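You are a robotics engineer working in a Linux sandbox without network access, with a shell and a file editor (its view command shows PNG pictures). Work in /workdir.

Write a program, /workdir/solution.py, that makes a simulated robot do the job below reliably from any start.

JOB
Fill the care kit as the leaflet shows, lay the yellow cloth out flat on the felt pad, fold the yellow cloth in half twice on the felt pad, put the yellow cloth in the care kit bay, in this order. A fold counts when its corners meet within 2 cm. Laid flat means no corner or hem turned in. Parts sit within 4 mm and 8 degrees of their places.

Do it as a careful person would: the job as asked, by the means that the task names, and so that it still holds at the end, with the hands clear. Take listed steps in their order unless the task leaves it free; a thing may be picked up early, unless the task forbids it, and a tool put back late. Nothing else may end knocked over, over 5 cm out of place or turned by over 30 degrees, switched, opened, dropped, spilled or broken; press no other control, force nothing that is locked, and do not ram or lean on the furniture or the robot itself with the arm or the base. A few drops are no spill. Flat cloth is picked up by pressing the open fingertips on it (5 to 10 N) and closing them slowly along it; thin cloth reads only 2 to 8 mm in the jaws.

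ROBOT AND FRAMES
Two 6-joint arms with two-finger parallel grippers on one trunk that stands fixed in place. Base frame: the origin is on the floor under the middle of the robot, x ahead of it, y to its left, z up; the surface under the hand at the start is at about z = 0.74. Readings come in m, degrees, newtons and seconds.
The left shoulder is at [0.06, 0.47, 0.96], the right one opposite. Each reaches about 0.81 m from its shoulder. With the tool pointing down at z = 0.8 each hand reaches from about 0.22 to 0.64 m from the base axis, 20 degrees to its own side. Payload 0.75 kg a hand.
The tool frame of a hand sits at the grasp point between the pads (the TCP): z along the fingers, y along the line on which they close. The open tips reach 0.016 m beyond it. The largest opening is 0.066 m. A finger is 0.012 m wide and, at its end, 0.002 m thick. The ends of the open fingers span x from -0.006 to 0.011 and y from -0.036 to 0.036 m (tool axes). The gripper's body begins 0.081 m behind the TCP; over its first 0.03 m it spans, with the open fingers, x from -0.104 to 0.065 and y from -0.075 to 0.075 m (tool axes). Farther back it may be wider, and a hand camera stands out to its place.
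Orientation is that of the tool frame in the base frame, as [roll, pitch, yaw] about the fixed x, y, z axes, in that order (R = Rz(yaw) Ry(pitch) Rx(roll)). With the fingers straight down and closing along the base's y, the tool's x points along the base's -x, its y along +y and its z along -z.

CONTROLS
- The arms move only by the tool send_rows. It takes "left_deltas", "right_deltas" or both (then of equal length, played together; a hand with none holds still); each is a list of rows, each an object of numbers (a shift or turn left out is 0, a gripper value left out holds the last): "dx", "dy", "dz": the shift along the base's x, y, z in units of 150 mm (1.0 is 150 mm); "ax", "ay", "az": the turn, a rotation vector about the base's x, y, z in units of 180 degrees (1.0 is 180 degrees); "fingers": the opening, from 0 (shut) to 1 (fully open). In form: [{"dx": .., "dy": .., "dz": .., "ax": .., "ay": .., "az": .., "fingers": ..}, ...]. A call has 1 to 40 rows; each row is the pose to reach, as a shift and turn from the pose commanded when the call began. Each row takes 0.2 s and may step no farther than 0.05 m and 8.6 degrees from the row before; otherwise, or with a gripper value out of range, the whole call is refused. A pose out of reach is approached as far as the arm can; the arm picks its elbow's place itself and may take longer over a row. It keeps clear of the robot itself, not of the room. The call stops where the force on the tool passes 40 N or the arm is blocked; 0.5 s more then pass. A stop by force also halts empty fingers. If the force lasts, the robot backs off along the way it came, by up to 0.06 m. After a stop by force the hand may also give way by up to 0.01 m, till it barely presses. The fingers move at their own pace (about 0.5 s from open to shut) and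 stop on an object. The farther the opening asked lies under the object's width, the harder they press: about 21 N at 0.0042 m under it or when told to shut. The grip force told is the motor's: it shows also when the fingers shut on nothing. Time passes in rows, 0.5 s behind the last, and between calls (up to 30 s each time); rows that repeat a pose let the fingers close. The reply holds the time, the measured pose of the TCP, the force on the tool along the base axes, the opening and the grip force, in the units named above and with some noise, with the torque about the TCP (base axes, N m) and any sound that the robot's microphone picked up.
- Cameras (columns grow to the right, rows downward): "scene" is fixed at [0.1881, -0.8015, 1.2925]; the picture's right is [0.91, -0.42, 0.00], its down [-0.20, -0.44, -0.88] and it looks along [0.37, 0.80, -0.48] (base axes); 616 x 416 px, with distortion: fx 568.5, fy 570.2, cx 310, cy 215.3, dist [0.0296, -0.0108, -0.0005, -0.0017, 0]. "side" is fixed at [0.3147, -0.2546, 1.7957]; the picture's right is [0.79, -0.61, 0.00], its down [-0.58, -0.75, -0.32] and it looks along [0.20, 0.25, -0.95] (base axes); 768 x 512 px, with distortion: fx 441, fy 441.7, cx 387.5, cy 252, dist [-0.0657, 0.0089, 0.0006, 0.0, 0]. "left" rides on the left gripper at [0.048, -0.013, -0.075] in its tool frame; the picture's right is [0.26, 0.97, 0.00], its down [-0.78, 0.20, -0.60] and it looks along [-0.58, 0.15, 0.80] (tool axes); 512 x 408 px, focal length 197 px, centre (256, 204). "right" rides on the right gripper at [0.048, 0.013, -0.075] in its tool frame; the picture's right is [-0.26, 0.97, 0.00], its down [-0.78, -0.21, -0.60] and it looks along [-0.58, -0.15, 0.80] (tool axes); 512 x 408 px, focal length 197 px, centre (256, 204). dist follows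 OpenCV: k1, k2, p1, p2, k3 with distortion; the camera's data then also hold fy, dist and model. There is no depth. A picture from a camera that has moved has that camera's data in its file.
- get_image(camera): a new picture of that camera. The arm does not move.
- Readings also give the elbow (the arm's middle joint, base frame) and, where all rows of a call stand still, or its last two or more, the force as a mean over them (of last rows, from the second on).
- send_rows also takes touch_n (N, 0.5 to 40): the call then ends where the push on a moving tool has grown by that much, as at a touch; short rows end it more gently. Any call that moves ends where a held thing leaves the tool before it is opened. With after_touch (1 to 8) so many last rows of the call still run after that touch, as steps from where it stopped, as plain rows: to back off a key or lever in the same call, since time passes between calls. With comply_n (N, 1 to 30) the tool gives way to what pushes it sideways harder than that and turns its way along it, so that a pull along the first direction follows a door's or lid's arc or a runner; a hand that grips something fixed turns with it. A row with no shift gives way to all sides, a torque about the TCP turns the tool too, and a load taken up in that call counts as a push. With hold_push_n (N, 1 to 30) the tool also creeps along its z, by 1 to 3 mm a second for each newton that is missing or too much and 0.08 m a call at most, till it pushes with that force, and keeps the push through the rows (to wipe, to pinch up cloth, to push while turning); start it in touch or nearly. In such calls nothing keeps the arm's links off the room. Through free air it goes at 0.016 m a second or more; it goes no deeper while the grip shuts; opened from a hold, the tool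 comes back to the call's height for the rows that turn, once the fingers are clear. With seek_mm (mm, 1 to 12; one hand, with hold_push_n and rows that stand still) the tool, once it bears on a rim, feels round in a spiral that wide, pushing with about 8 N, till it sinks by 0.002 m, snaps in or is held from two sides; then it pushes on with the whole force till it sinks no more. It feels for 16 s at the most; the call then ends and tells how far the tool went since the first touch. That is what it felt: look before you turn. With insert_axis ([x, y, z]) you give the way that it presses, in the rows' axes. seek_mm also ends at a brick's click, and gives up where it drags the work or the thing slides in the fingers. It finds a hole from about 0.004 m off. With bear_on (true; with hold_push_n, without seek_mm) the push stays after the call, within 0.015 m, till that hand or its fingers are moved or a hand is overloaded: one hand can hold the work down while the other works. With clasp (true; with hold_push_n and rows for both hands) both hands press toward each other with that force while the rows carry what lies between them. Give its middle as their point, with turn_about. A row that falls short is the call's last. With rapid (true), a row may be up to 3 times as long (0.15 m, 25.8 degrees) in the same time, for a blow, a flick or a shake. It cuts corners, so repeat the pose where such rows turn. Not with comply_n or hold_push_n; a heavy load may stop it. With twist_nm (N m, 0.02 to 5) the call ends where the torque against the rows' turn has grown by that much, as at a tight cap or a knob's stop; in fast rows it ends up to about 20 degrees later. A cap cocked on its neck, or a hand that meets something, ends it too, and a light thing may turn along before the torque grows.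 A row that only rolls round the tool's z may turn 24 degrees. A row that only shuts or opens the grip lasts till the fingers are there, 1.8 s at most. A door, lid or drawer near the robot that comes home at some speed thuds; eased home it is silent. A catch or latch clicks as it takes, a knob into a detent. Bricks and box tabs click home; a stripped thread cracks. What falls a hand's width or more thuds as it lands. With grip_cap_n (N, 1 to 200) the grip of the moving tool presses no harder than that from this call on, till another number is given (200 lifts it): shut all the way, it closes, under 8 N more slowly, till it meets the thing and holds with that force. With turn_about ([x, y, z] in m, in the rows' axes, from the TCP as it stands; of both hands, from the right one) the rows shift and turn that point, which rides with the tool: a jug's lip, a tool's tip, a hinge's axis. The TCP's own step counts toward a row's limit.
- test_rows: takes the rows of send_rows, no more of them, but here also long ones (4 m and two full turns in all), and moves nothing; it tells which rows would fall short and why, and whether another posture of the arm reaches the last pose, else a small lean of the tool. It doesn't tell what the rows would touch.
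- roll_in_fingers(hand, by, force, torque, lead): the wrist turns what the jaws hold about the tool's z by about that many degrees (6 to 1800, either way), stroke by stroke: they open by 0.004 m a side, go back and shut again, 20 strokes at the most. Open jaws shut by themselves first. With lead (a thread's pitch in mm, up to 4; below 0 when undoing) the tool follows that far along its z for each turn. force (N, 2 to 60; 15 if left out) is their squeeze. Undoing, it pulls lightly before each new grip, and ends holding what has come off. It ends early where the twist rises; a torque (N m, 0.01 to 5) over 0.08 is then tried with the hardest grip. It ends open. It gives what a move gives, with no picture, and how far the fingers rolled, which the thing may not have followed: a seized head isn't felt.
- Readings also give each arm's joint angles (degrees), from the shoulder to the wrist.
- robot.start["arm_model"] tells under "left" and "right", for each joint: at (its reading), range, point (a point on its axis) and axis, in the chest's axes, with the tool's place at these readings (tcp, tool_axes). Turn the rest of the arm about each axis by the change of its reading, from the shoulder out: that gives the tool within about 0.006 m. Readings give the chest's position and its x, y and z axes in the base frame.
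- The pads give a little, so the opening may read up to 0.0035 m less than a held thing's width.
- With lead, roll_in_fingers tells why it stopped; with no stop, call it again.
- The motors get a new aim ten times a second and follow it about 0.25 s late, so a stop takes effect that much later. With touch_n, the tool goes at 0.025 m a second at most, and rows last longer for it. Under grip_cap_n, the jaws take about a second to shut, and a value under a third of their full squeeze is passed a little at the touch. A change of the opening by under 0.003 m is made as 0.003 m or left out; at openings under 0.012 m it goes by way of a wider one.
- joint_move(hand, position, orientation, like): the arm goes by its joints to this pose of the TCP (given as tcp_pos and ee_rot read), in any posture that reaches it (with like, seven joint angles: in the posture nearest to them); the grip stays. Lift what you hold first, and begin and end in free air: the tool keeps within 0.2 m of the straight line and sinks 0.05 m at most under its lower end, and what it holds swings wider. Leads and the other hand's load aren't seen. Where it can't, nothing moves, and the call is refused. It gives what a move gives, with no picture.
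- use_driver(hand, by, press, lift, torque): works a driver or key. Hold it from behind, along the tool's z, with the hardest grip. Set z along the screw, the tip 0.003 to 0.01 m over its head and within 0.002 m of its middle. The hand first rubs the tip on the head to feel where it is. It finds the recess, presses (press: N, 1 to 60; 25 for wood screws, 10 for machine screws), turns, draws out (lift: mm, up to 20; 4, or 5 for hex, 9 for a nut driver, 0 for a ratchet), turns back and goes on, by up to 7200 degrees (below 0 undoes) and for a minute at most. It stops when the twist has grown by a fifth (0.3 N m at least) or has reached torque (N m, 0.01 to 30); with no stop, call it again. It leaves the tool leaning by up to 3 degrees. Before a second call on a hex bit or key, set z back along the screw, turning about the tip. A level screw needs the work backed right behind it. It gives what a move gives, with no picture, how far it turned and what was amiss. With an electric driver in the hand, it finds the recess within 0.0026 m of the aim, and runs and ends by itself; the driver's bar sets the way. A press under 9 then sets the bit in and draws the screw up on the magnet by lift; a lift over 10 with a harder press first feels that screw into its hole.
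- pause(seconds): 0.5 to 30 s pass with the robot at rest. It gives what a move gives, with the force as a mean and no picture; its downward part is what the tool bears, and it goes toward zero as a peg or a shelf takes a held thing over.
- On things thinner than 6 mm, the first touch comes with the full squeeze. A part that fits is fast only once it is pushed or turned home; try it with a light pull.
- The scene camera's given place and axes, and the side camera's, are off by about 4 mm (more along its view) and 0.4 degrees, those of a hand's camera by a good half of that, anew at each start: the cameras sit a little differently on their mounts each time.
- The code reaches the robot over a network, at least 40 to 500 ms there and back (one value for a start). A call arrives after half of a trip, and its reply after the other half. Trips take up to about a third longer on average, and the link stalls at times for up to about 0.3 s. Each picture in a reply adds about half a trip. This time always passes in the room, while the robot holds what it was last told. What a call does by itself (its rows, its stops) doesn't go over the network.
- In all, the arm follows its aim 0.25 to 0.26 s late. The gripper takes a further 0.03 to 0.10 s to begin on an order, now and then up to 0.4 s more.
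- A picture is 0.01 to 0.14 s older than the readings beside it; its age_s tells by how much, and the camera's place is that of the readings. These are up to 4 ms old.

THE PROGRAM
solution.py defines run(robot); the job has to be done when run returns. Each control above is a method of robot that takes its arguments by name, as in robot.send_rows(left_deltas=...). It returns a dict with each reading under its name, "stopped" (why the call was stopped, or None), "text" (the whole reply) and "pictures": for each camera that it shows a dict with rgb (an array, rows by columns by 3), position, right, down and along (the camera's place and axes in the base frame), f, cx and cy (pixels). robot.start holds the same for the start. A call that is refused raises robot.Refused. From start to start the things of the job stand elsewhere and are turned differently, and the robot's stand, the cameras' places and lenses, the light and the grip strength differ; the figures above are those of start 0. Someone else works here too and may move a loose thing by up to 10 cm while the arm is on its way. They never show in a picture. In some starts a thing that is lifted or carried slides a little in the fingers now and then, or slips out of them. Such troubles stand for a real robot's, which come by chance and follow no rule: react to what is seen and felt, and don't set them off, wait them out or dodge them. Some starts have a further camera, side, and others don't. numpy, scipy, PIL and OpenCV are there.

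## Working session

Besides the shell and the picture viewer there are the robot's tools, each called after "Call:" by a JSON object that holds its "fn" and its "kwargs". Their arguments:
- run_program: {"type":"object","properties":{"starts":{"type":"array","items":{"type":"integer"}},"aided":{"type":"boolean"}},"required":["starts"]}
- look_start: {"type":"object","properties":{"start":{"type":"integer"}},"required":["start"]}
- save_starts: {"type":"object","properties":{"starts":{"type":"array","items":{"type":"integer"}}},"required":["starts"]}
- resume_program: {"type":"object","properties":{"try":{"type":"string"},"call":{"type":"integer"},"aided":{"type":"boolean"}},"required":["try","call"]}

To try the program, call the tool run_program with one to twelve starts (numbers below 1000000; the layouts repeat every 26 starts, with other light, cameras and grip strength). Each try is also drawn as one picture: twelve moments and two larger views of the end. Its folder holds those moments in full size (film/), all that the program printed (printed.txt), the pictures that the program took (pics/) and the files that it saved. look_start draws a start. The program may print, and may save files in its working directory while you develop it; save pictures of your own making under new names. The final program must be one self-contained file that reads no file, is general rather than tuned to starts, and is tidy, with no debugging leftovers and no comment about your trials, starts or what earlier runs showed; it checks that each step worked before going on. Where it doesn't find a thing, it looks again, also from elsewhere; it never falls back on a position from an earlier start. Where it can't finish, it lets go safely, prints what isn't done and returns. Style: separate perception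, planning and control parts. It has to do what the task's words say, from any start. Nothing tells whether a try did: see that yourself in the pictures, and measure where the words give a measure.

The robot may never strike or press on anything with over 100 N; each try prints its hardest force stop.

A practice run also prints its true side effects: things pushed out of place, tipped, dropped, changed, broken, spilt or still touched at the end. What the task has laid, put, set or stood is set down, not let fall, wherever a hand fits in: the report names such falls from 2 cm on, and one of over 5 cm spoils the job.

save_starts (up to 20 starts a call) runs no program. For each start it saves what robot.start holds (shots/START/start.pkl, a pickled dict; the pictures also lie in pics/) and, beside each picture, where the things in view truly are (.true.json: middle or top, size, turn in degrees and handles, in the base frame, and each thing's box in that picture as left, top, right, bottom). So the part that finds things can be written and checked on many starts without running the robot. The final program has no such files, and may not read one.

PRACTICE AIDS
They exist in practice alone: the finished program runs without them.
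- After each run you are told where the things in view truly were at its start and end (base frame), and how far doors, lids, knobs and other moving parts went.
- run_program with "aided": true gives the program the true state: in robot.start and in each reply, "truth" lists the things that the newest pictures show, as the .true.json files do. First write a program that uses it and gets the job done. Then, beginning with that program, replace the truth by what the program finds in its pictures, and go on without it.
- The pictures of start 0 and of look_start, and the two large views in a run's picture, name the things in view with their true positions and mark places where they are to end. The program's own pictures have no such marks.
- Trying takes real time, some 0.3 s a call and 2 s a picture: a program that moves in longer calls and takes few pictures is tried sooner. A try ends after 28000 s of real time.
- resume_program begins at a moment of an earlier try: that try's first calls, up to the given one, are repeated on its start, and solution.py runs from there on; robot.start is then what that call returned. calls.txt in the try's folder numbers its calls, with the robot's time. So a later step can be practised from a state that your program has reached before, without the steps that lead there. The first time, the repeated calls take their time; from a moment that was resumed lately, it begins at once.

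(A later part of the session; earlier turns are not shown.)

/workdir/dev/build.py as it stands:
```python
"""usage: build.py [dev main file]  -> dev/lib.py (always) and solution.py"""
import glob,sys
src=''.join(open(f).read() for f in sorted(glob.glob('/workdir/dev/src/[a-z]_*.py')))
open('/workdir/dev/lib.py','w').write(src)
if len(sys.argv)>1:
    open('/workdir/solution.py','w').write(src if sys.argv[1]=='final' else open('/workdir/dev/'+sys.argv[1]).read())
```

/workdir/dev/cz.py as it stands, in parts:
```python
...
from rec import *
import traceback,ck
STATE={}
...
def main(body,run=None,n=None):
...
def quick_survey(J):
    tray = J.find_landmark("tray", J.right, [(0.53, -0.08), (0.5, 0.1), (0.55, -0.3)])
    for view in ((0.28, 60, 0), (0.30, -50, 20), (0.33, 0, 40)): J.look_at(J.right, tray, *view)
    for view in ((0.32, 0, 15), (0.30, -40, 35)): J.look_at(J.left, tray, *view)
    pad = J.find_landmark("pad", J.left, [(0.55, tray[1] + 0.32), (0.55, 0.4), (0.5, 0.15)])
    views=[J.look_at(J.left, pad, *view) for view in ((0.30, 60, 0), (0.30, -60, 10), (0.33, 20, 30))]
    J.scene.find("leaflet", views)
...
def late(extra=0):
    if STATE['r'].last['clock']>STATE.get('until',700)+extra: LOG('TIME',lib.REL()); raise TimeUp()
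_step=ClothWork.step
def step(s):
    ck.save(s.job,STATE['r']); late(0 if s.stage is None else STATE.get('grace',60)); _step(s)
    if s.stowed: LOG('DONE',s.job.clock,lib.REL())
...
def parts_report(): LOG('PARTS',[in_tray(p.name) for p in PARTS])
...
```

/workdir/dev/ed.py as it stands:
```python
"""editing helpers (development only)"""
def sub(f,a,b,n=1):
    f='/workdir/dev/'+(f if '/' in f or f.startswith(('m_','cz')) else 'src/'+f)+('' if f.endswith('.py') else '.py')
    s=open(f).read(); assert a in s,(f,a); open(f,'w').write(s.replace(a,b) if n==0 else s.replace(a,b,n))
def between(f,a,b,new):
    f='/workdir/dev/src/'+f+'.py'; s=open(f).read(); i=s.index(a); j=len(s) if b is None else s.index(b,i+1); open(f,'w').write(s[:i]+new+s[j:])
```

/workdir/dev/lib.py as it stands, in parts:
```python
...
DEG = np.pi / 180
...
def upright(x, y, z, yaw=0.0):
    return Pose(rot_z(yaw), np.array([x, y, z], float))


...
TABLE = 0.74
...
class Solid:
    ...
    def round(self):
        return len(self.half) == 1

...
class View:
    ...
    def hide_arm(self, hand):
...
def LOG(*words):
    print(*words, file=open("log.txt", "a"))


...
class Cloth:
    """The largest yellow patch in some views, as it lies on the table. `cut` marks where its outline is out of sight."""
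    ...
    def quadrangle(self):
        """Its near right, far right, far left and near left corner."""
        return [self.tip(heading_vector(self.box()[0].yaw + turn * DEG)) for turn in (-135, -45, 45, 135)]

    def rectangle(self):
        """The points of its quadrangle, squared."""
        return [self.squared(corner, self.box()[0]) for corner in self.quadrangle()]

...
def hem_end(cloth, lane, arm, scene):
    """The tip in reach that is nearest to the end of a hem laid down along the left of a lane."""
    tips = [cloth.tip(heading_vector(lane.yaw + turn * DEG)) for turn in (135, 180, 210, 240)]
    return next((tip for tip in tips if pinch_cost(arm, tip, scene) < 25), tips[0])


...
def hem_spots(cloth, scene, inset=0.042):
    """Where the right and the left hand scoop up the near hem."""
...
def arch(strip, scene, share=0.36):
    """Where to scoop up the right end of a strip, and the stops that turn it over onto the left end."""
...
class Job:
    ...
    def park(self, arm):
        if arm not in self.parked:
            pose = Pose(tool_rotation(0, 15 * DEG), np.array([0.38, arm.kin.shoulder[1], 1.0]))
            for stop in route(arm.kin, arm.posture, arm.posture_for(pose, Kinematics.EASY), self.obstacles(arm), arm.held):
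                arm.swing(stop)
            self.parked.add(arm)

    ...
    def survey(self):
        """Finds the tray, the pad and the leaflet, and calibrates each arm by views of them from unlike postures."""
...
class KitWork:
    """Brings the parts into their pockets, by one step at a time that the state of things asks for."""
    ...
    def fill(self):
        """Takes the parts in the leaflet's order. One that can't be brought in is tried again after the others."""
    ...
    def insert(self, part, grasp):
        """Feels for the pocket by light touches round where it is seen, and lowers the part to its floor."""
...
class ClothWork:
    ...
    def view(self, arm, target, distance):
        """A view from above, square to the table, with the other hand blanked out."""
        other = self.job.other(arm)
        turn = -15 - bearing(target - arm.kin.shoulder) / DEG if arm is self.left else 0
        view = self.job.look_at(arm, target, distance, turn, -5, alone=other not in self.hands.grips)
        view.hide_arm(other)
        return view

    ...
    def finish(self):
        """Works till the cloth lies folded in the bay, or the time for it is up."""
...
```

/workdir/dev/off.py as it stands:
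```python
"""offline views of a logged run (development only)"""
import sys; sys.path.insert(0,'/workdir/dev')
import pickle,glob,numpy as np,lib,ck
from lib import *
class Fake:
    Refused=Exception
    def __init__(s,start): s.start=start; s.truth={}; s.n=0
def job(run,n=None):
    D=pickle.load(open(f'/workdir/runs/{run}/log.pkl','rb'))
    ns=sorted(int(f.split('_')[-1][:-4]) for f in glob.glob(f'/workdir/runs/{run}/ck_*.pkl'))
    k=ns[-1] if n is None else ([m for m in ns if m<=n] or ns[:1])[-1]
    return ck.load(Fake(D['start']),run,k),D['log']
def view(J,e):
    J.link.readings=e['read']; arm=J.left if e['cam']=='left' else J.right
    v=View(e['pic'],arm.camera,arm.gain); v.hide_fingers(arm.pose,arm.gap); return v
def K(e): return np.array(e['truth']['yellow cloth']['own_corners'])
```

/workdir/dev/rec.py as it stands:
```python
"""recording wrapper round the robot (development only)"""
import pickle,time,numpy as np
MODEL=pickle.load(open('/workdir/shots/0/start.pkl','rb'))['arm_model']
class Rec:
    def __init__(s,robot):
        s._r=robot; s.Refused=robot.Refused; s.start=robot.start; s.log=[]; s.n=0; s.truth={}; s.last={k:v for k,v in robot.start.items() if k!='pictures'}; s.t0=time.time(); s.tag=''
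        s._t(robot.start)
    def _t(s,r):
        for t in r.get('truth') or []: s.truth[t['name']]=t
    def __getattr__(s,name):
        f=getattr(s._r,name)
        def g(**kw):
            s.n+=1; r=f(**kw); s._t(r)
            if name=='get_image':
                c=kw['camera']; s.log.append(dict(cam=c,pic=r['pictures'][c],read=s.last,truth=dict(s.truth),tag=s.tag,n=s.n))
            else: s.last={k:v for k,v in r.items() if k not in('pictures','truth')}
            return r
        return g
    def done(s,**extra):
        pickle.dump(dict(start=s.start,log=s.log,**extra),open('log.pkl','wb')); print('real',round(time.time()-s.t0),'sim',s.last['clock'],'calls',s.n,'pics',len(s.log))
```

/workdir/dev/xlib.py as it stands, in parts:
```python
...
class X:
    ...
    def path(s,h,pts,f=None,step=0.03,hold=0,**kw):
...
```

```bash
cd /workdir/dev; cat > names.py <<'EOF'
"""undefined global names and unused top-level names in a file (development only)"""
import ast,sys,builtins,symtable,re
src=open(sys.argv[1]).read(); top=symtable.symtable(src,'x','exec')
known={s.get_name() for s in top.get_symbols() if s.is_assigned() or s.is_imported() or s.is_namespace()}|set(dir(builtins))
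def walk(t):
    for s in t.get_symbols():
        if s.is_global() and s.is_referenced() and s.get_name() not in known: print('UNDEFINED',s.get_name(),'in',t.get_name())
    for c in t.get_children(): walk(c)
walk(top)
tree=ast.parse(src); defs=set()
for n in ast.walk(tree):
    if isinstance(n,(ast.FunctionDef,ast.ClassDef)): defs.add(n.name)
for n in tree.body:
    if isinstance(n,ast.Assign): defs|={x.id for t in n.targets for x in ast.walk(t) if isinstance(x,ast.Name)}
print('unused:',[d for d in sorted(defs) if len(re.findall(r'\b'+d+r'\b',src))<2])
attrs={n.attr for n in ast.walk(tree) if isinstance(n,ast.Attribute)}
stored={n.attr for n in ast.walk(tree) if isinstance(n,ast.Attribute) and isinstance(n.ctx,ast.Store)}|defs|{n.target.id for n in ast.walk(tree) if isinstance(n,ast.AnnAssign)}|{x.id for n in ast.walk(tree) if isinstance(n,ast.ClassDef) for b in n.body if isinstance(b,ast.Assign) for t in b.targets for x in ast.walk(t) if isinstance(x,ast.Name)}
import numpy,cv2,itertools,scipy.ndimage as nd
from scipy.spatial.transform import Rotation
lib=set().union(*map(dir,(numpy,numpy.ndarray,numpy.linalg,cv2,itertools,nd,Rotation,dict,list,set,str,re,numpy.random,numpy.random.Generator,numpy.add)))
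print('unknown attrs:',sorted(attrs-stored-lib))
EOF
python names.py lib.py
cat > e.py <<'EOF'
from ed import *
sub('cz',"""    if STATE['r'].last['clock']>STATE.get('until',700)+extra: LOG""","""    if time.time()-STATE['r'].t0>STATE.get('real',1500)+extra: LOG""")
sub('cz',"import traceback,ck","import traceback,ck,time,os\nSTART=int(os.getcwd().split('start')[-1]) if 'start' in os.getcwd() else -1")
sub('cz',"STATE.get('grace',60)","STATE.get('grace',100)")
EOF
PYTHONPATH=. python e.py
cat > m_all.py <<'EOF'
import sys; sys.path.insert(0,'/workdir/dev')
import cz
from cz import *
STATE['real']=1560
FULL=(52,54,60,70,73)
def body(J,W,r):
    K=J.K=KitWork(J); full=START in FULL
    J.survey() if full else quick_survey(J)
    LOG('survey done',r.last['clock'],r.n)
    try:
        if full: K.fill(); cz.parts_report(); LOG('FILLED',J.clock,[p.name for p in K.missing])
        W.finish()
        if full: K.fill()
        for a in J.arms: J.park(a)
    finally:
        print('missing',full and [p.name for p in K.missing],'stage',W.stage,W.stowed); r.get_image(camera='scene'); cz.parts_report()
run=main(body)
EOF
python build.py m_all.py
cat > t52.py <<'EOF'
from off import *
for run in ['110_start0','110']:
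    for d in glob.glob(f'/workdir/runs/{run}*'):
        run=d.split('/')[-1]; J,L=job(run)
        for e in L:
            if e['cam']!='left': continue
            v=view(J,e); v.hide_arm(J.right); c=Cloth([v],J.scene)
            if not c.found or c.cut.any(): continue
            k=K(e); err=lambda p:((p-k[np.argmin(np.linalg.norm(k-p,axis=1))])[:2]*1000).round().tolist()
            print(e['n'],e['tag'],round(c.area/.0784,2),[err(q.point) for q in c.quadrangle()],[err(p) for p in c.rectangle()])
            hem_spots(c,J.scene); arch(c,J.scene); hem_end(c,upright(.4,.1,TABLE,55*DEG),J.right,J.scene)
    break
EOF
ls ../runs | grep ^110; PYTHONPATH=.:$PYTHONPATH python t52.py
```

```text
unused: ['__matmul__']
unknown attrs: ['Refused', 'get_image', 'start']
110_start0
208 fold_again 0.27 [[-11.0, -115.0], [138.0, -121.0], [123.0, 7.0], [-2.0, 6.0]] [[-10.0, -115.0], [141.0, -118.0], [128.0, -0.0], [-20.0, 3.0]]
```

Call:
{"fn": "run_program", "kwargs": {"starts": [52,53,54,56,57,58,60,62,65,68,70,73], "aided": true}}

```text
start 52: the program ran to its end; ended at 997 s after 600 calls; force stops 0; side effects: ck cloth is still touched; picture: runs/113_start52/film.png
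truly, at the start (base frame, m): care kit tray middle [0.501, -0.112, 0.753], turned -95.0 degrees; small oil bottle middle [0.746, -0.207, 0.783], turned -114.0 degrees; beeswax tin middle [0.707, -0.355, 0.752], turned -89.0 degrees; round wax dauber middle [0.672, -0.287, 0.776], turned -94.0 degrees; cork rubbing block middle [0.628, -0.389, 0.756], turned -110.0 degrees; cream filler stick middle [0.456, -0.35, 0.774], turned -77.0 degrees; orange filler stick middle [0.485, -0.291, 0.774], turned -77.0 degrees; red filler stick middle [0.496, -0.34, 0.774], turned -77.0 degrees; black filler stick middle [0.444, -0.301, 0.774], turned -77.0 degrees; yellow cloth middle [0.54, 0.24, 0.763], its own corners [[0.505, 0.229, 0.744], [0.56, 0.159, 0.744], [0.48, 0.21, 0.769], [0.612, 0.332, 0.748]], 20% lying open; felt pad top [0.555, 0.215, 0.743], turned -90.0 degrees; care kit bay top [0.448, -0.107, 0.746], turned -95.0 degrees; orange pocket tape middle [0.248, -1.11, 0.753], turned -90.0 degrees; blue marking crayon middle [0.31, -1.12, 0.748], turned -90.0 degrees
truly, at the end (base frame, m): care kit tray middle [0.499, -0.113, 0.753], turned -95.0 degrees; small oil bottle middle [0.621, -0.062, 0.795], turned -81.0 degrees; beeswax tin middle [0.616, -0.122, 0.769], turned -71.0 degrees; round wax dauber middle [0.608, -0.185, 0.788], turned -86.0 degrees; cork rubbing block middle [0.557, -0.175, 0.768], turned -96.0 degrees; cream filler stick middle [0.574, -0.047, 0.78], turned -5.0 degrees; orange filler stick middle [0.571, -0.072, 0.78], turned -96.0 degrees; red filler stick middle [0.568, -0.101, 0.78], turned -95.0 degrees; black filler stick middle [0.567, -0.127, 0.78], turned -97.0 degrees; yellow cloth middle [0.423, 0.176, 0.749], its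 own corners [[0.548, 0.035, 0.753], [0.521, 0.294, 0.744], [0.308, 0.299, 0.781], [0.304, 0.068, 0.779]], 82% lying open; felt pad top [0.555, 0.215, 0.743], turned -90.0 degrees; care kit bay top [0.446, -0.108, 0.746], turned -95.0 degrees; wax stick block middle [0.468, -0.321, 0.749], turned -77.0 degrees
missing [] stage None False
time up
real 1579 sim 996.8 calls 600 pics 120

start 53: the program ran to its end; ended at 854 s after 520 calls; force stops 0; side effects: ck cloth is still touched; picture: runs/113_start53/film.png
truly, at the start (base frame, m): care kit tray middle [0.507, -0.142, 0.753], turned -90.0 degrees; small oil bottle middle [0.735, -0.321, 0.783], turned -107.0 degrees; beeswax tin middle [0.68, -0.426, 0.752], turned -116.0 degrees; round wax dauber middle [0.59, -0.329, 0.776], turned -96.0 degrees; cork rubbing block middle [0.611, -0.442, 0.756], turned -103.0 degrees; cream filler stick middle [0.459, -0.397, 0.774], turned -86.0 degrees; orange filler stick middle [0.497, -0.344, 0.774], turned -86.0 degrees; red filler stick middle [0.501, -0.394, 0.774], turned -86.0 degrees; black filler stick middle [0.455, -0.347, 0.774], turned -86.0 degrees; yellow cloth middle [0.54, 0.19, 0.763], its own corners [[0.505, 0.179, 0.744], [0.56, 0.109, 0.744], [0.48, 0.16, 0.769], [0.612, 0.282, 0.748]], 20% lying open; felt pad top [0.555, 0.165, 0.743], turned -90.0 degrees; care kit bay top [0.453, -0.143, 0.746], turned -90.0 degrees; wax stick block middle [0.478, -0.37, 0.749], turned -86.0 degrees
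truly, at the end (base frame, m): care kit tray middle [0.507, -0.142, 0.753], turned -90.0 degrees; small oil bottle middle [0.735, -0.321, 0.783], turned -107.0 degrees; beeswax tin middle [0.68, -0.426, 0.752], turned -116.0 degrees; round wax dauber middle [0.59, -0.329, 0.776], turned -96.0 degrees; cork rubbing block middle [0.611, -0.442, 0.756], turned -103.0 degrees; cream filler stick middle [0.459, -0.397, 0.774], turned -86.0 degrees; orange filler stick middle [0.497, -0.344, 0.774], turned -86.0 degrees; red filler stick middle [0.501, -0.394, 0.774], turned -86.0 degrees; black filler stick middle [0.455, -0.347, 0.774], turned -86.0 degrees; yellow cloth middle [0.473, 0.204, 0.754], its own corners [[0.364, 0.142, 0.749], [0.451, 0.29, 0.75], [0.42, 0.281, 0.757], [0.458, 0.3, 0.746]], 34% lying open; felt pad top [0.555, 0.165, 0.743], turned -90.0 degrees; care kit bay top [0.453, -0.143, 0.746], turned -90.0 degrees; wax stick block middle [0.478, -0.37, 0.749], turned -86.0 degrees; leaflet middle [0.865, 0.043, 0.873], turned -89.0 degrees
missing False stage None False
time up
real 1597 sim 853.9 calls 520 pics 88

start 54: the program ran to its end; ended at 998 s after 493 calls; force stops 0; side effects: ck cloth is still touched; picture: runs/113_start54/film.png
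truly, at the start (base frame, m): care kit tray middle [0.493, -0.066, 0.753], turned -86.0 degrees; small oil bottle middle [0.761, -0.21, 0.783], turned -106.0 degrees; beeswax tin middle [0.686, -0.246, 0.752], turned -94.0 degrees; round wax dauber middle [0.613, -0.239, 0.776], turned -73.0 degrees; cork rubbing block middle [0.578, -0.328, 0.756], turned -51.0 degrees; cream filler stick middle [0.425, -0.289, 0.774], turned -64.0 degrees; orange filler stick middle [0.44, -0.225, 0.774], turned -64.0 degrees; red filler stick middle [0.462, -0.27, 0.774], turned -64.0 degrees; black filler stick middle [0.403, -0.244, 0.774], turned -64.0 degrees; yellow cloth middle [0.54, 0.29, 0.763], its own corners [[0.505, 0.279, 0.744], [0.56, 0.209, 0.744], [0.48, 0.26, 0.769], [0.612, 0.382, 0.748]], 20% lying open; felt pad top [0.555, 0.265, 0.743], turned -90.0 degrees; care kit bay top [0.439, -0.07, 0.746], turned -86.0 degrees; orange pocket tape middle [0.248, -1.06, 0.753], turned -90.0 degrees; blue marking crayon middle [0.31, -1.07, 0.748], turned -90.0 degrees
truly, at the end (base frame, m): care kit tray middle [0.491, -0.067, 0.753], turned -87.0 degrees; small oil bottle middle [0.604, 0.003, 0.795], turned -113.0 degrees; beeswax tin middle [0.608, -0.058, 0.769], turned -91.0 degrees; round wax dauber middle [0.61, -0.121, 0.788], turned -63.0 degrees; cork rubbing block middle [0.559, -0.119, 0.768], turned -86.0 degrees; cream filler stick middle [0.555, 0.011, 0.78], turned -86.0 degrees; orange filler stick middle [0.556, -0.016, 0.78], turned 3.0 degrees; red filler stick middle [0.558, -0.042, 0.78], turned 3.0 degrees; black filler stick middle [0.56, -0.07, 0.78], turned -177.0 degrees; yellow cloth middle [0.407, 0.229, 0.752], its own corners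 [[0.538, 0.295, 0.749], [0.303, 0.339, 0.741], [0.287, 0.103, 0.789], [0.54, 0.115, 0.744]], 73% lying open; felt pad top [0.555, 0.265, 0.743], turned -90.0 degrees; care kit bay top [0.438, -0.071, 0.746], turned -87.0 degrees; leaflet middle [0.848, 0.083, 0.873], turned -95.0 degrees; wax stick block middle [0.432, -0.257, 0.749], turned -63.0 degrees
missing [] stage None False
time up
real 1641 sim 997.7 calls 493 pics 110

start 56: the program ran to its end; ended at 747 s after 381 calls; force stops 1, the hardest at 40 N; side effects: none; picture: runs/113_start56/film.png
truly, at the start (base frame, m): care kit tray middle [0.479, -0.076, 0.753], turned -89.0 degrees; small oil bottle middle [0.715, -0.228, 0.783], turned -79.0 degrees; beeswax tin middle [0.737, -0.297, 0.752], turned -79.0 degrees; round wax dauber middle [0.702, -0.158, 0.776], turned -101.0 degrees; cork rubbing block middle [0.639, -0.268, 0.756], turned -125.0 degrees; cream filler stick middle [0.465, -0.304, 0.774], turned -91.0 degrees; orange filler stick middle [0.508, -0.255, 0.774], turned -91.0 degrees; red filler stick middle [0.507, -0.305, 0.774], turned -91.0 degrees; black filler stick middle [0.466, -0.254, 0.774], turned -91.0 degrees; yellow cloth middle [0.54, 0.29, 0.763], its own corners [[0.505, 0.279, 0.744], [0.56, 0.209, 0.744], [0.48, 0.26, 0.769], [0.612, 0.382, 0.748]], 20% lying open; felt pad top [0.555, 0.265, 0.743], turned -90.0 degrees; care kit bay top [0.425, -0.077, 0.746], turned -89.0 degrees; wax stick block middle [0.487, -0.279, 0.749], turned -91.0 degrees
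truly, at the end (base frame, m): care kit tray middle [0.479, -0.086, 0.753], turned -84.0 degrees; small oil bottle middle [0.715, -0.228, 0.783], turned -79.0 degrees; beeswax tin middle [0.737, -0.297, 0.752], turned -79.0 degrees; round wax dauber middle [0.702, -0.158, 0.776], turned -101.0 degrees; cork rubbing block middle [0.639, -0.268, 0.756], turned -125.0 degrees; cream filler stick middle [0.465, -0.304, 0.774], turned -91.0 degrees; orange filler stick middle [0.508, -0.255, 0.774], turned -91.0 degrees; red filler stick middle [0.507, -0.305, 0.774], turned -91.0 degrees; black filler stick middle [0.466, -0.254, 0.774], turned -91.0 degrees; yellow cloth middle [0.427, 0.206, 0.745], its own corners [[0.559, 0.071, 0.741], [0.285, 0.08, 0.741], [0.301, 0.352, 0.741], [0.552, 0.276, 0.745]], 93% lying open; felt pad top [0.555, 0.265, 0.743], turned -90.0 degrees; care kit bay top [0.425, -0.091, 0.746], turned -84.0 degrees; wax stick block middle [0.487, -0.279, 0.749], turned -91.0 degrees
missing False stage None False
time up
real 1576 sim 746.7 calls 381 pics 53

start 57: the program ran to its end; ended at 857 s after 489 calls; force stops 0; side effects: ck cloth is still touched; picture: runs/113_start57/film.png
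truly, at the start (base frame, m): care kit tray middle [0.518, -0.095, 0.753], turned -93.0 degrees; small oil bottle middle [0.682, -0.248, 0.783], turned -70.0 degrees; beeswax tin middle [0.628, -0.343, 0.752], turned -80.0 degrees; round wax dauber middle [0.541, -0.276, 0.776], turned -91.0 degrees; cork rubbing block middle [0.523, -0.351, 0.756], turned -86.0 degrees; cream filler stick middle [0.42, -0.332, 0.774], turned -96.0 degrees; orange filler stick middle [0.466, -0.286, 0.774], turned -96.0 degrees; red filler stick middle [0.461, -0.336, 0.774], turned -96.0 degrees; black filler stick middle [0.425, -0.282, 0.774], turned -96.0 degrees; yellow cloth middle [0.54, 0.24, 0.763], its own corners [[0.505, 0.229, 0.744], [0.56, 0.159, 0.744], [0.48, 0.21, 0.769], [0.612, 0.332, 0.748]], 20% lying open; felt pad top [0.555, 0.215, 0.743], turned -90.0 degrees; care kit bay top [0.464, -0.092, 0.746], turned -93.0 degrees; wax stick block middle [0.443, -0.309, 0.749], turned -96.0 degrees
truly, at the end (base frame, m): care kit tray middle [0.518, -0.095, 0.753], turned -93.0 degrees; small oil bottle middle [0.682, -0.248, 0.783], turned -70.0 degrees; beeswax tin middle [0.628, -0.343, 0.752], turned -80.0 degrees; round wax dauber middle [0.541, -0.276, 0.776], turned -91.0 degrees; cork rubbing block middle [0.523, -0.351, 0.756], turned -86.0 degrees; cream filler stick middle [0.42, -0.332, 0.774], turned -96.0 degrees; orange filler stick middle [0.466, -0.286, 0.774], turned -96.0 degrees; red filler stick middle [0.461, -0.336, 0.774], turned -96.0 degrees; black filler stick middle [0.425, -0.282, 0.774], turned -96.0 degrees; yellow cloth middle [0.476, 0.243, 0.751], its own corners [[0.401, 0.28, 0.749], [0.415, 0.314, 0.755], [0.418, 0.314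, 0.744], [0.433, 0.317, 0.748]], 24% lying open; felt pad top [0.555, 0.215, 0.743], turned -90.0 degrees; care kit bay top [0.464, -0.092, 0.746], turned -93.0 degrees; wax stick block middle [0.443, -0.309, 0.749], turned -96.0 degrees; leaflet middle [0.844, 0.111, 0.873], turned -91.0 degrees
missing False stage 2 False
time up
real 1701 sim 857.4 calls 489 pics 77

start 58: the program ran to its end; ended at 806 s after 412 calls; force stops 0; side effects: none; picture: runs/113_start58/film.png
truly, at the start (base frame, m): care kit tray middle [0.545, -0.154, 0.753], turned -90.0 degrees; small oil bottle middle [0.753, -0.283, 0.783], turned -113.0 degrees; beeswax tin middle [0.691, -0.365, 0.752], turned -61.0 degrees; round wax dauber middle [0.595, -0.332, 0.776], turned -106.0 degrees; cork rubbing block middle [0.56, -0.396, 0.756], turned -77.0 degrees; cream filler stick middle [0.454, -0.367, 0.774], turned -66.0 degrees; orange filler stick middle [0.472, -0.304, 0.774], turned -66.0 degrees; red filler stick middle [0.492, -0.349, 0.774], turned -66.0 degrees; black filler stick middle [0.434, -0.321, 0.774], turned -66.0 degrees; yellow cloth middle [0.539, 0.19, 0.763], its own corners [[0.505, 0.179, 0.744], [0.56, 0.109, 0.744], [0.48, 0.16, 0.769], [0.612, 0.282, 0.748]], 20% lying open; felt pad top [0.555, 0.165, 0.743], turned -90.0 degrees; care kit bay top [0.491, -0.154, 0.746], turned -90.0 degrees; wax stick block middle [0.463, -0.335, 0.749], turned -66.0 degrees
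truly, at the end (base frame, m): care kit tray middle [0.545, -0.154, 0.753], turned -90.0 degrees; small oil bottle middle [0.753, -0.283, 0.783], turned -113.0 degrees; beeswax tin middle [0.691, -0.365, 0.752], turned -61.0 degrees; round wax dauber middle [0.595, -0.332, 0.776], turned -106.0 degrees; cork rubbing block middle [0.56, -0.396, 0.756], turned -77.0 degrees; cream filler stick middle [0.454, -0.367, 0.774], turned -66.0 degrees; orange filler stick middle [0.472, -0.304, 0.774], turned -66.0 degrees; red filler stick middle [0.492, -0.349, 0.774], turned -66.0 degrees; black filler stick middle [0.434, -0.321, 0.774], turned -66.0 degrees; yellow cloth middle [0.44, 0.126, 0.744], its own corners [[0.574, -0.012, 0.744], [0.302, -0.002, 0.743], [0.308, 0.267, 0.744], [0.578, 0.236, 0.744]], 98% lying open; felt pad top [0.555, 0.165, 0.743], turned -90.0 degrees; care kit bay top [0.491, -0.154, 0.746], turned -90.0 degrees; wax stick block middle [0.463, -0.335, 0.749], turned -66.0 degrees
missing False stage None False
time up
real 1567 sim 805.5 calls 412 pics 62

start 60: the program ran to its end; ended at 1028 s after 676 calls; force stops 1, the hardest at 40 N; side effects: none; picture: runs/113_start60/film.png
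truly, at the start (base frame, m): care kit tray middle [0.501, -0.068, 0.753], turned -88.0 degrees; small oil bottle middle [0.675, -0.223, 0.783], turned -107.0 degrees; beeswax tin middle [0.674, -0.323, 0.752], turned -101.0 degrees; round wax dauber middle [0.491, -0.203, 0.776], turned -105.0 degrees; cork rubbing block middle [0.581, -0.309, 0.756], turned -119.0 degrees; cream filler stick middle [0.392, -0.267, 0.774], turned -87.0 degrees; orange filler stick middle [0.432, -0.215, 0.774], turned -87.0 degrees; red filler stick middle [0.434, -0.265, 0.774], turned -87.0 degrees; black filler stick middle [0.39, -0.217, 0.774], turned -87.0 degrees; yellow cloth middle [0.54, 0.29, 0.763], its own corners [[0.505, 0.279, 0.744], [0.56, 0.209, 0.744], [0.48, 0.26, 0.769], [0.612, 0.382, 0.748]], 20% lying open; felt pad top [0.555, 0.265, 0.743], turned -90.0 degrees; care kit bay top [0.447, -0.07, 0.746], turned -88.0 degrees; orange pocket tape middle [0.248, -1.06, 0.753], turned -90.0 degrees; blue marking crayon middle [0.31, -1.07, 0.748], turned -90.0 degrees
truly, at the end (base frame, m): care kit tray middle [0.5, -0.068, 0.753], turned -89.0 degrees; small oil bottle middle [0.614, -0.002, 0.795], turned -142.0 degrees; beeswax tin middle [0.616, -0.063, 0.769], turned -44.0 degrees; round wax dauber middle [0.617, -0.126, 0.788], turned -71.0 degrees; cork rubbing block middle [0.565, -0.123, 0.768], turned -89.0 degrees; cream filler stick middle [0.566, 0.007, 0.78], turned -89.0 degrees; orange filler stick middle [0.567, -0.019, 0.78], turned 2.0 degrees; red filler stick middle [0.567, -0.046, 0.78], turned -89.0 degrees; black filler stick middle [0.569, -0.074, 0.78], turned -88.0 degrees; yellow cloth middle [0.543, 0.24, 0.745], its own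 corners [[0.694, 0.358, 0.744], [0.655, 0.086, 0.745], [0.386, 0.126, 0.744], [0.429, 0.39, 0.755]], 97% lying open; felt pad top [0.555, 0.265, 0.743], turned -90.0 degrees; care kit bay top [0.446, -0.069, 0.746], turned -89.0 degrees; leaflet middle [0.85, 0.197, 0.873], turned -91.0 degrees; wax stick block middle [0.41, -0.241, 0.749], turned -87.0 degrees
missing [] stage 0 False
time up
real 1666 sim 1027.8 calls 676 pics 182

start 62: the program ran to its end; ended at 715 s after 335 calls; force stops 0; side effects: ck cloth is still touched; picture: runs/113_start62/film.png
truly, at the start (base frame, m): care kit tray middle [0.482, -0.046, 0.753], turned -92.0 degrees; small oil bottle middle [0.753, -0.198, 0.783], turned -123.0 degrees; beeswax tin middle [0.671, -0.272, 0.752], turned -58.0 degrees; round wax dauber middle [0.525, -0.186, 0.776], turned -69.0 degrees; cork rubbing block middle [0.596, -0.218, 0.756], turned -68.0 degrees; cream filler stick middle [0.421, -0.313, 0.774], turned -56.0 degrees; orange filler stick middle [0.428, -0.248, 0.774], turned -56.0 degrees; red filler stick middle [0.456, -0.289, 0.774], turned -56.0 degrees; black filler stick middle [0.393, -0.271, 0.774], turned -56.0 degrees; yellow cloth middle [0.539, 0.29, 0.763], its own corners [[0.505, 0.279, 0.744], [0.56, 0.209, 0.744], [0.48, 0.26, 0.769], [0.612, 0.382, 0.748]], 20% lying open; felt pad top [0.555, 0.265, 0.743], turned -90.0 degrees; care kit bay top [0.428, -0.044, 0.746], turned -92.0 degrees
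truly, at the end (base frame, m): care kit tray middle [0.481, -0.047, 0.753], turned -92.0 degrees; small oil bottle middle [0.753, -0.198, 0.783], turned -123.0 degrees; beeswax tin middle [0.671, -0.272, 0.752], turned -58.0 degrees; round wax dauber middle [0.525, -0.186, 0.776], turned -69.0 degrees; cork rubbing block middle [0.596, -0.218, 0.756], turned -68.0 degrees; cream filler stick middle [0.421, -0.313, 0.774], turned -56.0 degrees; orange filler stick middle [0.428, -0.248, 0.774], turned -56.0 degrees; red filler stick middle [0.456, -0.289, 0.774], turned -56.0 degrees; black filler stick middle [0.393, -0.271, 0.774], turned -56.0 degrees; yellow cloth middle [0.42, 0.226, 0.751], its own corners [[0.311, 0.356, 0.786], [0.544, 0.34, 0.744], [0.524, 0.071, 0.749], [0.332, 0.139, 0.754]], 75% lying open; felt pad top [0.555, 0.265, 0.743], turned -90.0 degrees; care kit bay top [0.427, -0.045, 0.746], turned -92.0 degrees; wax stick block middle [0.424, -0.28, 0.749], turned -56.0 degrees
missing False stage None False
time up
real 1579 sim 715.2 calls 335 pics 47

start 65: the program ran to its end; ended at 930 s after 491 calls; force stops 0; side effects: none; picture: runs/113_start65/film.png
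truly, at the start (base frame, m): care kit tray middle [0.561, -0.123, 0.753], turned -91.0 degrees; small oil bottle middle [0.792, -0.271, 0.783], turned -71.0 degrees; beeswax tin middle [0.707, -0.3, 0.752], turned -73.0 degrees; round wax dauber middle [0.603, -0.283, 0.776], turned -112.0 degrees; cork rubbing block middle [0.562, -0.363, 0.756], turned -119.0 degrees; cream filler stick middle [0.415, -0.337, 0.774], turned -74.0 degrees; orange filler stick middle [0.441, -0.277, 0.774], turned -74.0 degrees; red filler stick middle [0.455, -0.325, 0.774], turned -74.0 degrees; black filler stick middle [0.401, -0.289, 0.774], turned -74.0 degrees; yellow cloth middle [0.59, 0.24, 0.763], its own corners [[0.555, 0.229, 0.744], [0.61, 0.159, 0.744], [0.53, 0.21, 0.769], [0.662, 0.332, 0.748]], 20% lying open; felt pad top [0.605, 0.215, 0.743], turned -90.0 degrees; care kit bay top [0.507, -0.122, 0.746], turned -91.0 degrees; orange pocket tape middle [0.298, -1.11, 0.753], turned -90.0 degrees
truly, at the end (base frame, m): care kit tray middle [0.561, -0.123, 0.753], turned -91.0 degrees; small oil bottle middle [0.792, -0.271, 0.783], turned -71.0 degrees; beeswax tin middle [0.707, -0.3, 0.752], turned -73.0 degrees; round wax dauber middle [0.603, -0.283, 0.776], turned -112.0 degrees; cork rubbing block middle [0.562, -0.363, 0.756], turned -119.0 degrees; cream filler stick middle [0.415, -0.337, 0.774], turned -74.0 degrees; orange filler stick middle [0.441, -0.277, 0.774], turned -74.0 degrees; red filler stick middle [0.455, -0.325, 0.774], turned -74.0 degrees; black filler stick middle [0.401, -0.289, 0.774], turned -74.0 degrees; yellow cloth middle [0.479, 0.15, 0.744], its own corners [[0.596, 0.0, 0.746], [0.618, 0.266, 0.753], [0.355, 0.298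, 0.747], [0.335, 0.029, 0.742]], 97% lying open; felt pad top [0.605, 0.215, 0.743], turned -90.0 degrees; care kit bay top [0.507, -0.122, 0.746], turned -91.0 degrees; wax stick block middle [0.428, -0.307, 0.749], turned -74.0 degrees
missing False stage None False
time up
real 1608 sim 930.0 calls 491 pics 87

start 68: the program ran to its end; ended at 1331 s after 1053 calls; force stops 0; side effects: none; picture: runs/113_start68/film.png
truly, at the start (base frame, m): care kit tray middle [0.515, -0.061, 0.753], turned -85.0 degrees; small oil bottle middle [0.727, -0.144, 0.783], turned -94.0 degrees; beeswax tin middle [0.651, -0.327, 0.752], turned -58.0 degrees; round wax dauber middle [0.558, -0.222, 0.776], turned -66.0 degrees; cork rubbing block middle [0.557, -0.338, 0.756], turned -73.0 degrees; cream filler stick middle [0.39, -0.269, 0.774], turned -114.0 degrees; orange filler stick middle [0.448, -0.24, 0.774], turned -114.0 degrees; red filler stick middle [0.428, -0.286, 0.774], turned -114.0 degrees; black filler stick middle [0.41, -0.223, 0.774], turned -114.0 degrees; yellow cloth middle [0.54, 0.29, 0.763], its own corners [[0.505, 0.279, 0.744], [0.56, 0.209, 0.744], [0.48, 0.26, 0.769], [0.612, 0.382, 0.748]], 20% lying open; felt pad top [0.555, 0.265, 0.743], turned -90.0 degrees; care kit bay top [0.461, -0.066, 0.746], turned -85.0 degrees; wax stick block middle [0.419, -0.255, 0.749], turned -114.0 degrees
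truly, at the end (base frame, m): care kit tray middle [0.515, -0.061, 0.753], turned -85.0 degrees; small oil bottle middle [0.727, -0.144, 0.783], turned -94.0 degrees; beeswax tin middle [0.651, -0.327, 0.752], turned -58.0 degrees; round wax dauber middle [0.558, -0.222, 0.776], turned -66.0 degrees; cork rubbing block middle [0.557, -0.338, 0.756], turned -73.0 degrees; cream filler stick middle [0.39, -0.269, 0.774], turned -114.0 degrees; orange filler stick middle [0.448, -0.24, 0.774], turned -114.0 degrees; red filler stick middle [0.428, -0.286, 0.774], turned -114.0 degrees; black filler stick middle [0.41, -0.223, 0.774], turned -114.0 degrees; yellow cloth middle [0.532, 0.235, 0.744], its own corners [[0.412, 0.383, 0.75], [0.681, 0.356, 0.744], [0.653, 0.081, 0.744], [0.381, 0.117, 0.746]], 98% lying open; felt pad top [0.555, 0.265, 0.743], turned -90.0 degrees; care kit bay top [0.461, -0.066, 0.746], turned -85.0 degrees; leaflet middle [0.852, 0.117, 0.873], turned -88.0 degrees; wax stick block middle [0.419, -0.255, 0.749], turned -114.0 degrees
missing False stage 0 False
time up
real 1665 sim 1331.3 calls 1053 pics 363

start 70: the program ran to its end; ended at 1037 s after 562 calls; force stops 0; side effects: none; picture: runs/113_start70/film.png
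truly, at the start (base frame, m): care kit tray middle [0.472, -0.046, 0.753], turned -95.0 degrees; small oil bottle middle [0.695, -0.164, 0.783], turned -60.0 degrees; beeswax tin middle [0.711, -0.31, 0.752], turned -94.0 degrees; round wax dauber middle [0.688, -0.091, 0.776], turned -100.0 degrees; cork rubbing block middle [0.559, -0.27, 0.756], turned -55.0 degrees; cream filler stick middle [0.381, -0.264, 0.774], turned -115.0 degrees; orange filler stick middle [0.44, -0.236, 0.774], turned -115.0 degrees; red filler stick middle [0.419, -0.281, 0.774], turned -115.0 degrees; black filler stick middle [0.402, -0.218, 0.774], turned -115.0 degrees; yellow cloth middle [0.539, 0.29, 0.763], its own corners [[0.505, 0.279, 0.744], [0.56, 0.209, 0.744], [0.48, 0.26, 0.769], [0.612, 0.382, 0.748]], 20% lying open; felt pad top [0.555, 0.265, 0.743], turned -90.0 degrees; care kit bay top [0.419, -0.041, 0.746], turned -95.0 degrees
truly, at the end (base frame, m): care kit tray middle [0.472, -0.047, 0.753], turned -95.0 degrees; small oil bottle middle [0.594, 0.004, 0.795], turned -43.0 degrees; beeswax tin middle [0.589, -0.054, 0.769], turned -71.0 degrees; round wax dauber middle [0.582, -0.117, 0.788], turned -40.0 degrees; cork rubbing block middle [0.531, -0.108, 0.768], turned -95.0 degrees; cream filler stick middle [0.547, 0.02, 0.78], turned 175.0 degrees; orange filler stick middle [0.545, -0.005, 0.78], turned -5.0 degrees; red filler stick middle [0.542, -0.033, 0.78], turned -5.0 degrees; black filler stick middle [0.54, -0.06, 0.78], turned -4.0 degrees; yellow cloth middle [0.414, 0.211, 0.745], its own corners [[0.52, 0.066, 0.751], [0.525, 0.308, 0.744], [0.294, 0.361, 0.743], [0.267, 0.088, 0.745]], 90% lying open; felt pad top [0.555, 0.265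, 0.743], turned -90.0 degrees; care kit bay top [0.419, -0.042, 0.746], turned -95.0 degrees; wax stick block middle [0.41, -0.251, 0.749], turned -115.0 degrees
missing [] stage None False
time up
real 1588 sim 1036.4 calls 562 pics 124

start 73: the program ran to its end; ended at 1086 s after 637 calls; force stops 1, the hardest at 40 N; side effects: ck cloth is still touched; picture: runs/113_start73/film.png
truly, at the start (base frame, m): care kit tray middle [0.549, -0.048, 0.753], turned -86.0 degrees; small oil bottle middle [0.712, -0.227, 0.783], turned -102.0 degrees; beeswax tin middle [0.673, -0.316, 0.752], turned -81.0 degrees; round wax dauber middle [0.591, -0.231, 0.776], turned -105.0 degrees; cork rubbing block middle [0.575, -0.337, 0.756], turned -99.0 degrees; cream filler stick middle [0.418, -0.298, 0.774], turned -99.0 degrees; orange filler stick middle [0.467, -0.254, 0.774], turned -99.0 degrees; red filler stick middle [0.459, -0.304, 0.774], turned -99.0 degrees; black filler stick middle [0.425, -0.248, 0.774], turned -99.0 degrees; yellow cloth middle [0.54, 0.29, 0.763], its own corners [[0.505, 0.279, 0.744], [0.56, 0.209, 0.744], [0.48, 0.26, 0.769], [0.612, 0.382, 0.748]], 20% lying open; felt pad top [0.555, 0.265, 0.743], turned -90.0 degrees; care kit bay top [0.496, -0.052, 0.746], turned -86.0 degrees; blue marking crayon middle [0.31, -1.07, 0.748], turned -90.0 degrees; red pocket level middle [0.36, -1.11, 0.755], turned -90.0 degrees
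truly, at the end (base frame, m): care kit tray middle [0.49, -0.039, 0.753], turned -87.0 degrees; small oil bottle middle [0.603, 0.029, 0.795], turned -106.0 degrees; beeswax tin middle [0.605, -0.031, 0.769], turned -80.0 degrees; round wax dauber middle [0.608, -0.093, 0.788], turned -105.0 degrees; cork rubbing block middle [0.556, -0.092, 0.768], turned -88.0 degrees; cream filler stick middle [0.555, 0.039, 0.78], turned 93.0 degrees; orange filler stick middle [0.555, 0.011, 0.78], turned -1.0 degrees; red filler stick middle [0.557, -0.015, 0.78], turned 3.0 degrees; black filler stick middle [0.557, -0.043, 0.78], turned -177.0 degrees; yellow cloth middle [0.375, 0.258, 0.822], its own corners [[0.338, 0.32, 0.835], [0.308, 0.265, 0.744], [0.34, 0.167, 0.779], [0.315, 0.294, 0.84]], 19% lying open; felt pad top [0.555, 0.265, 0.743], turned -90.0 degrees; care kit bay top [0.436, -0.041, 0.746], turned -87.0 degrees
missing [] stage None False
time up
real 1613 sim 1085.9 calls 637 pics 147
```

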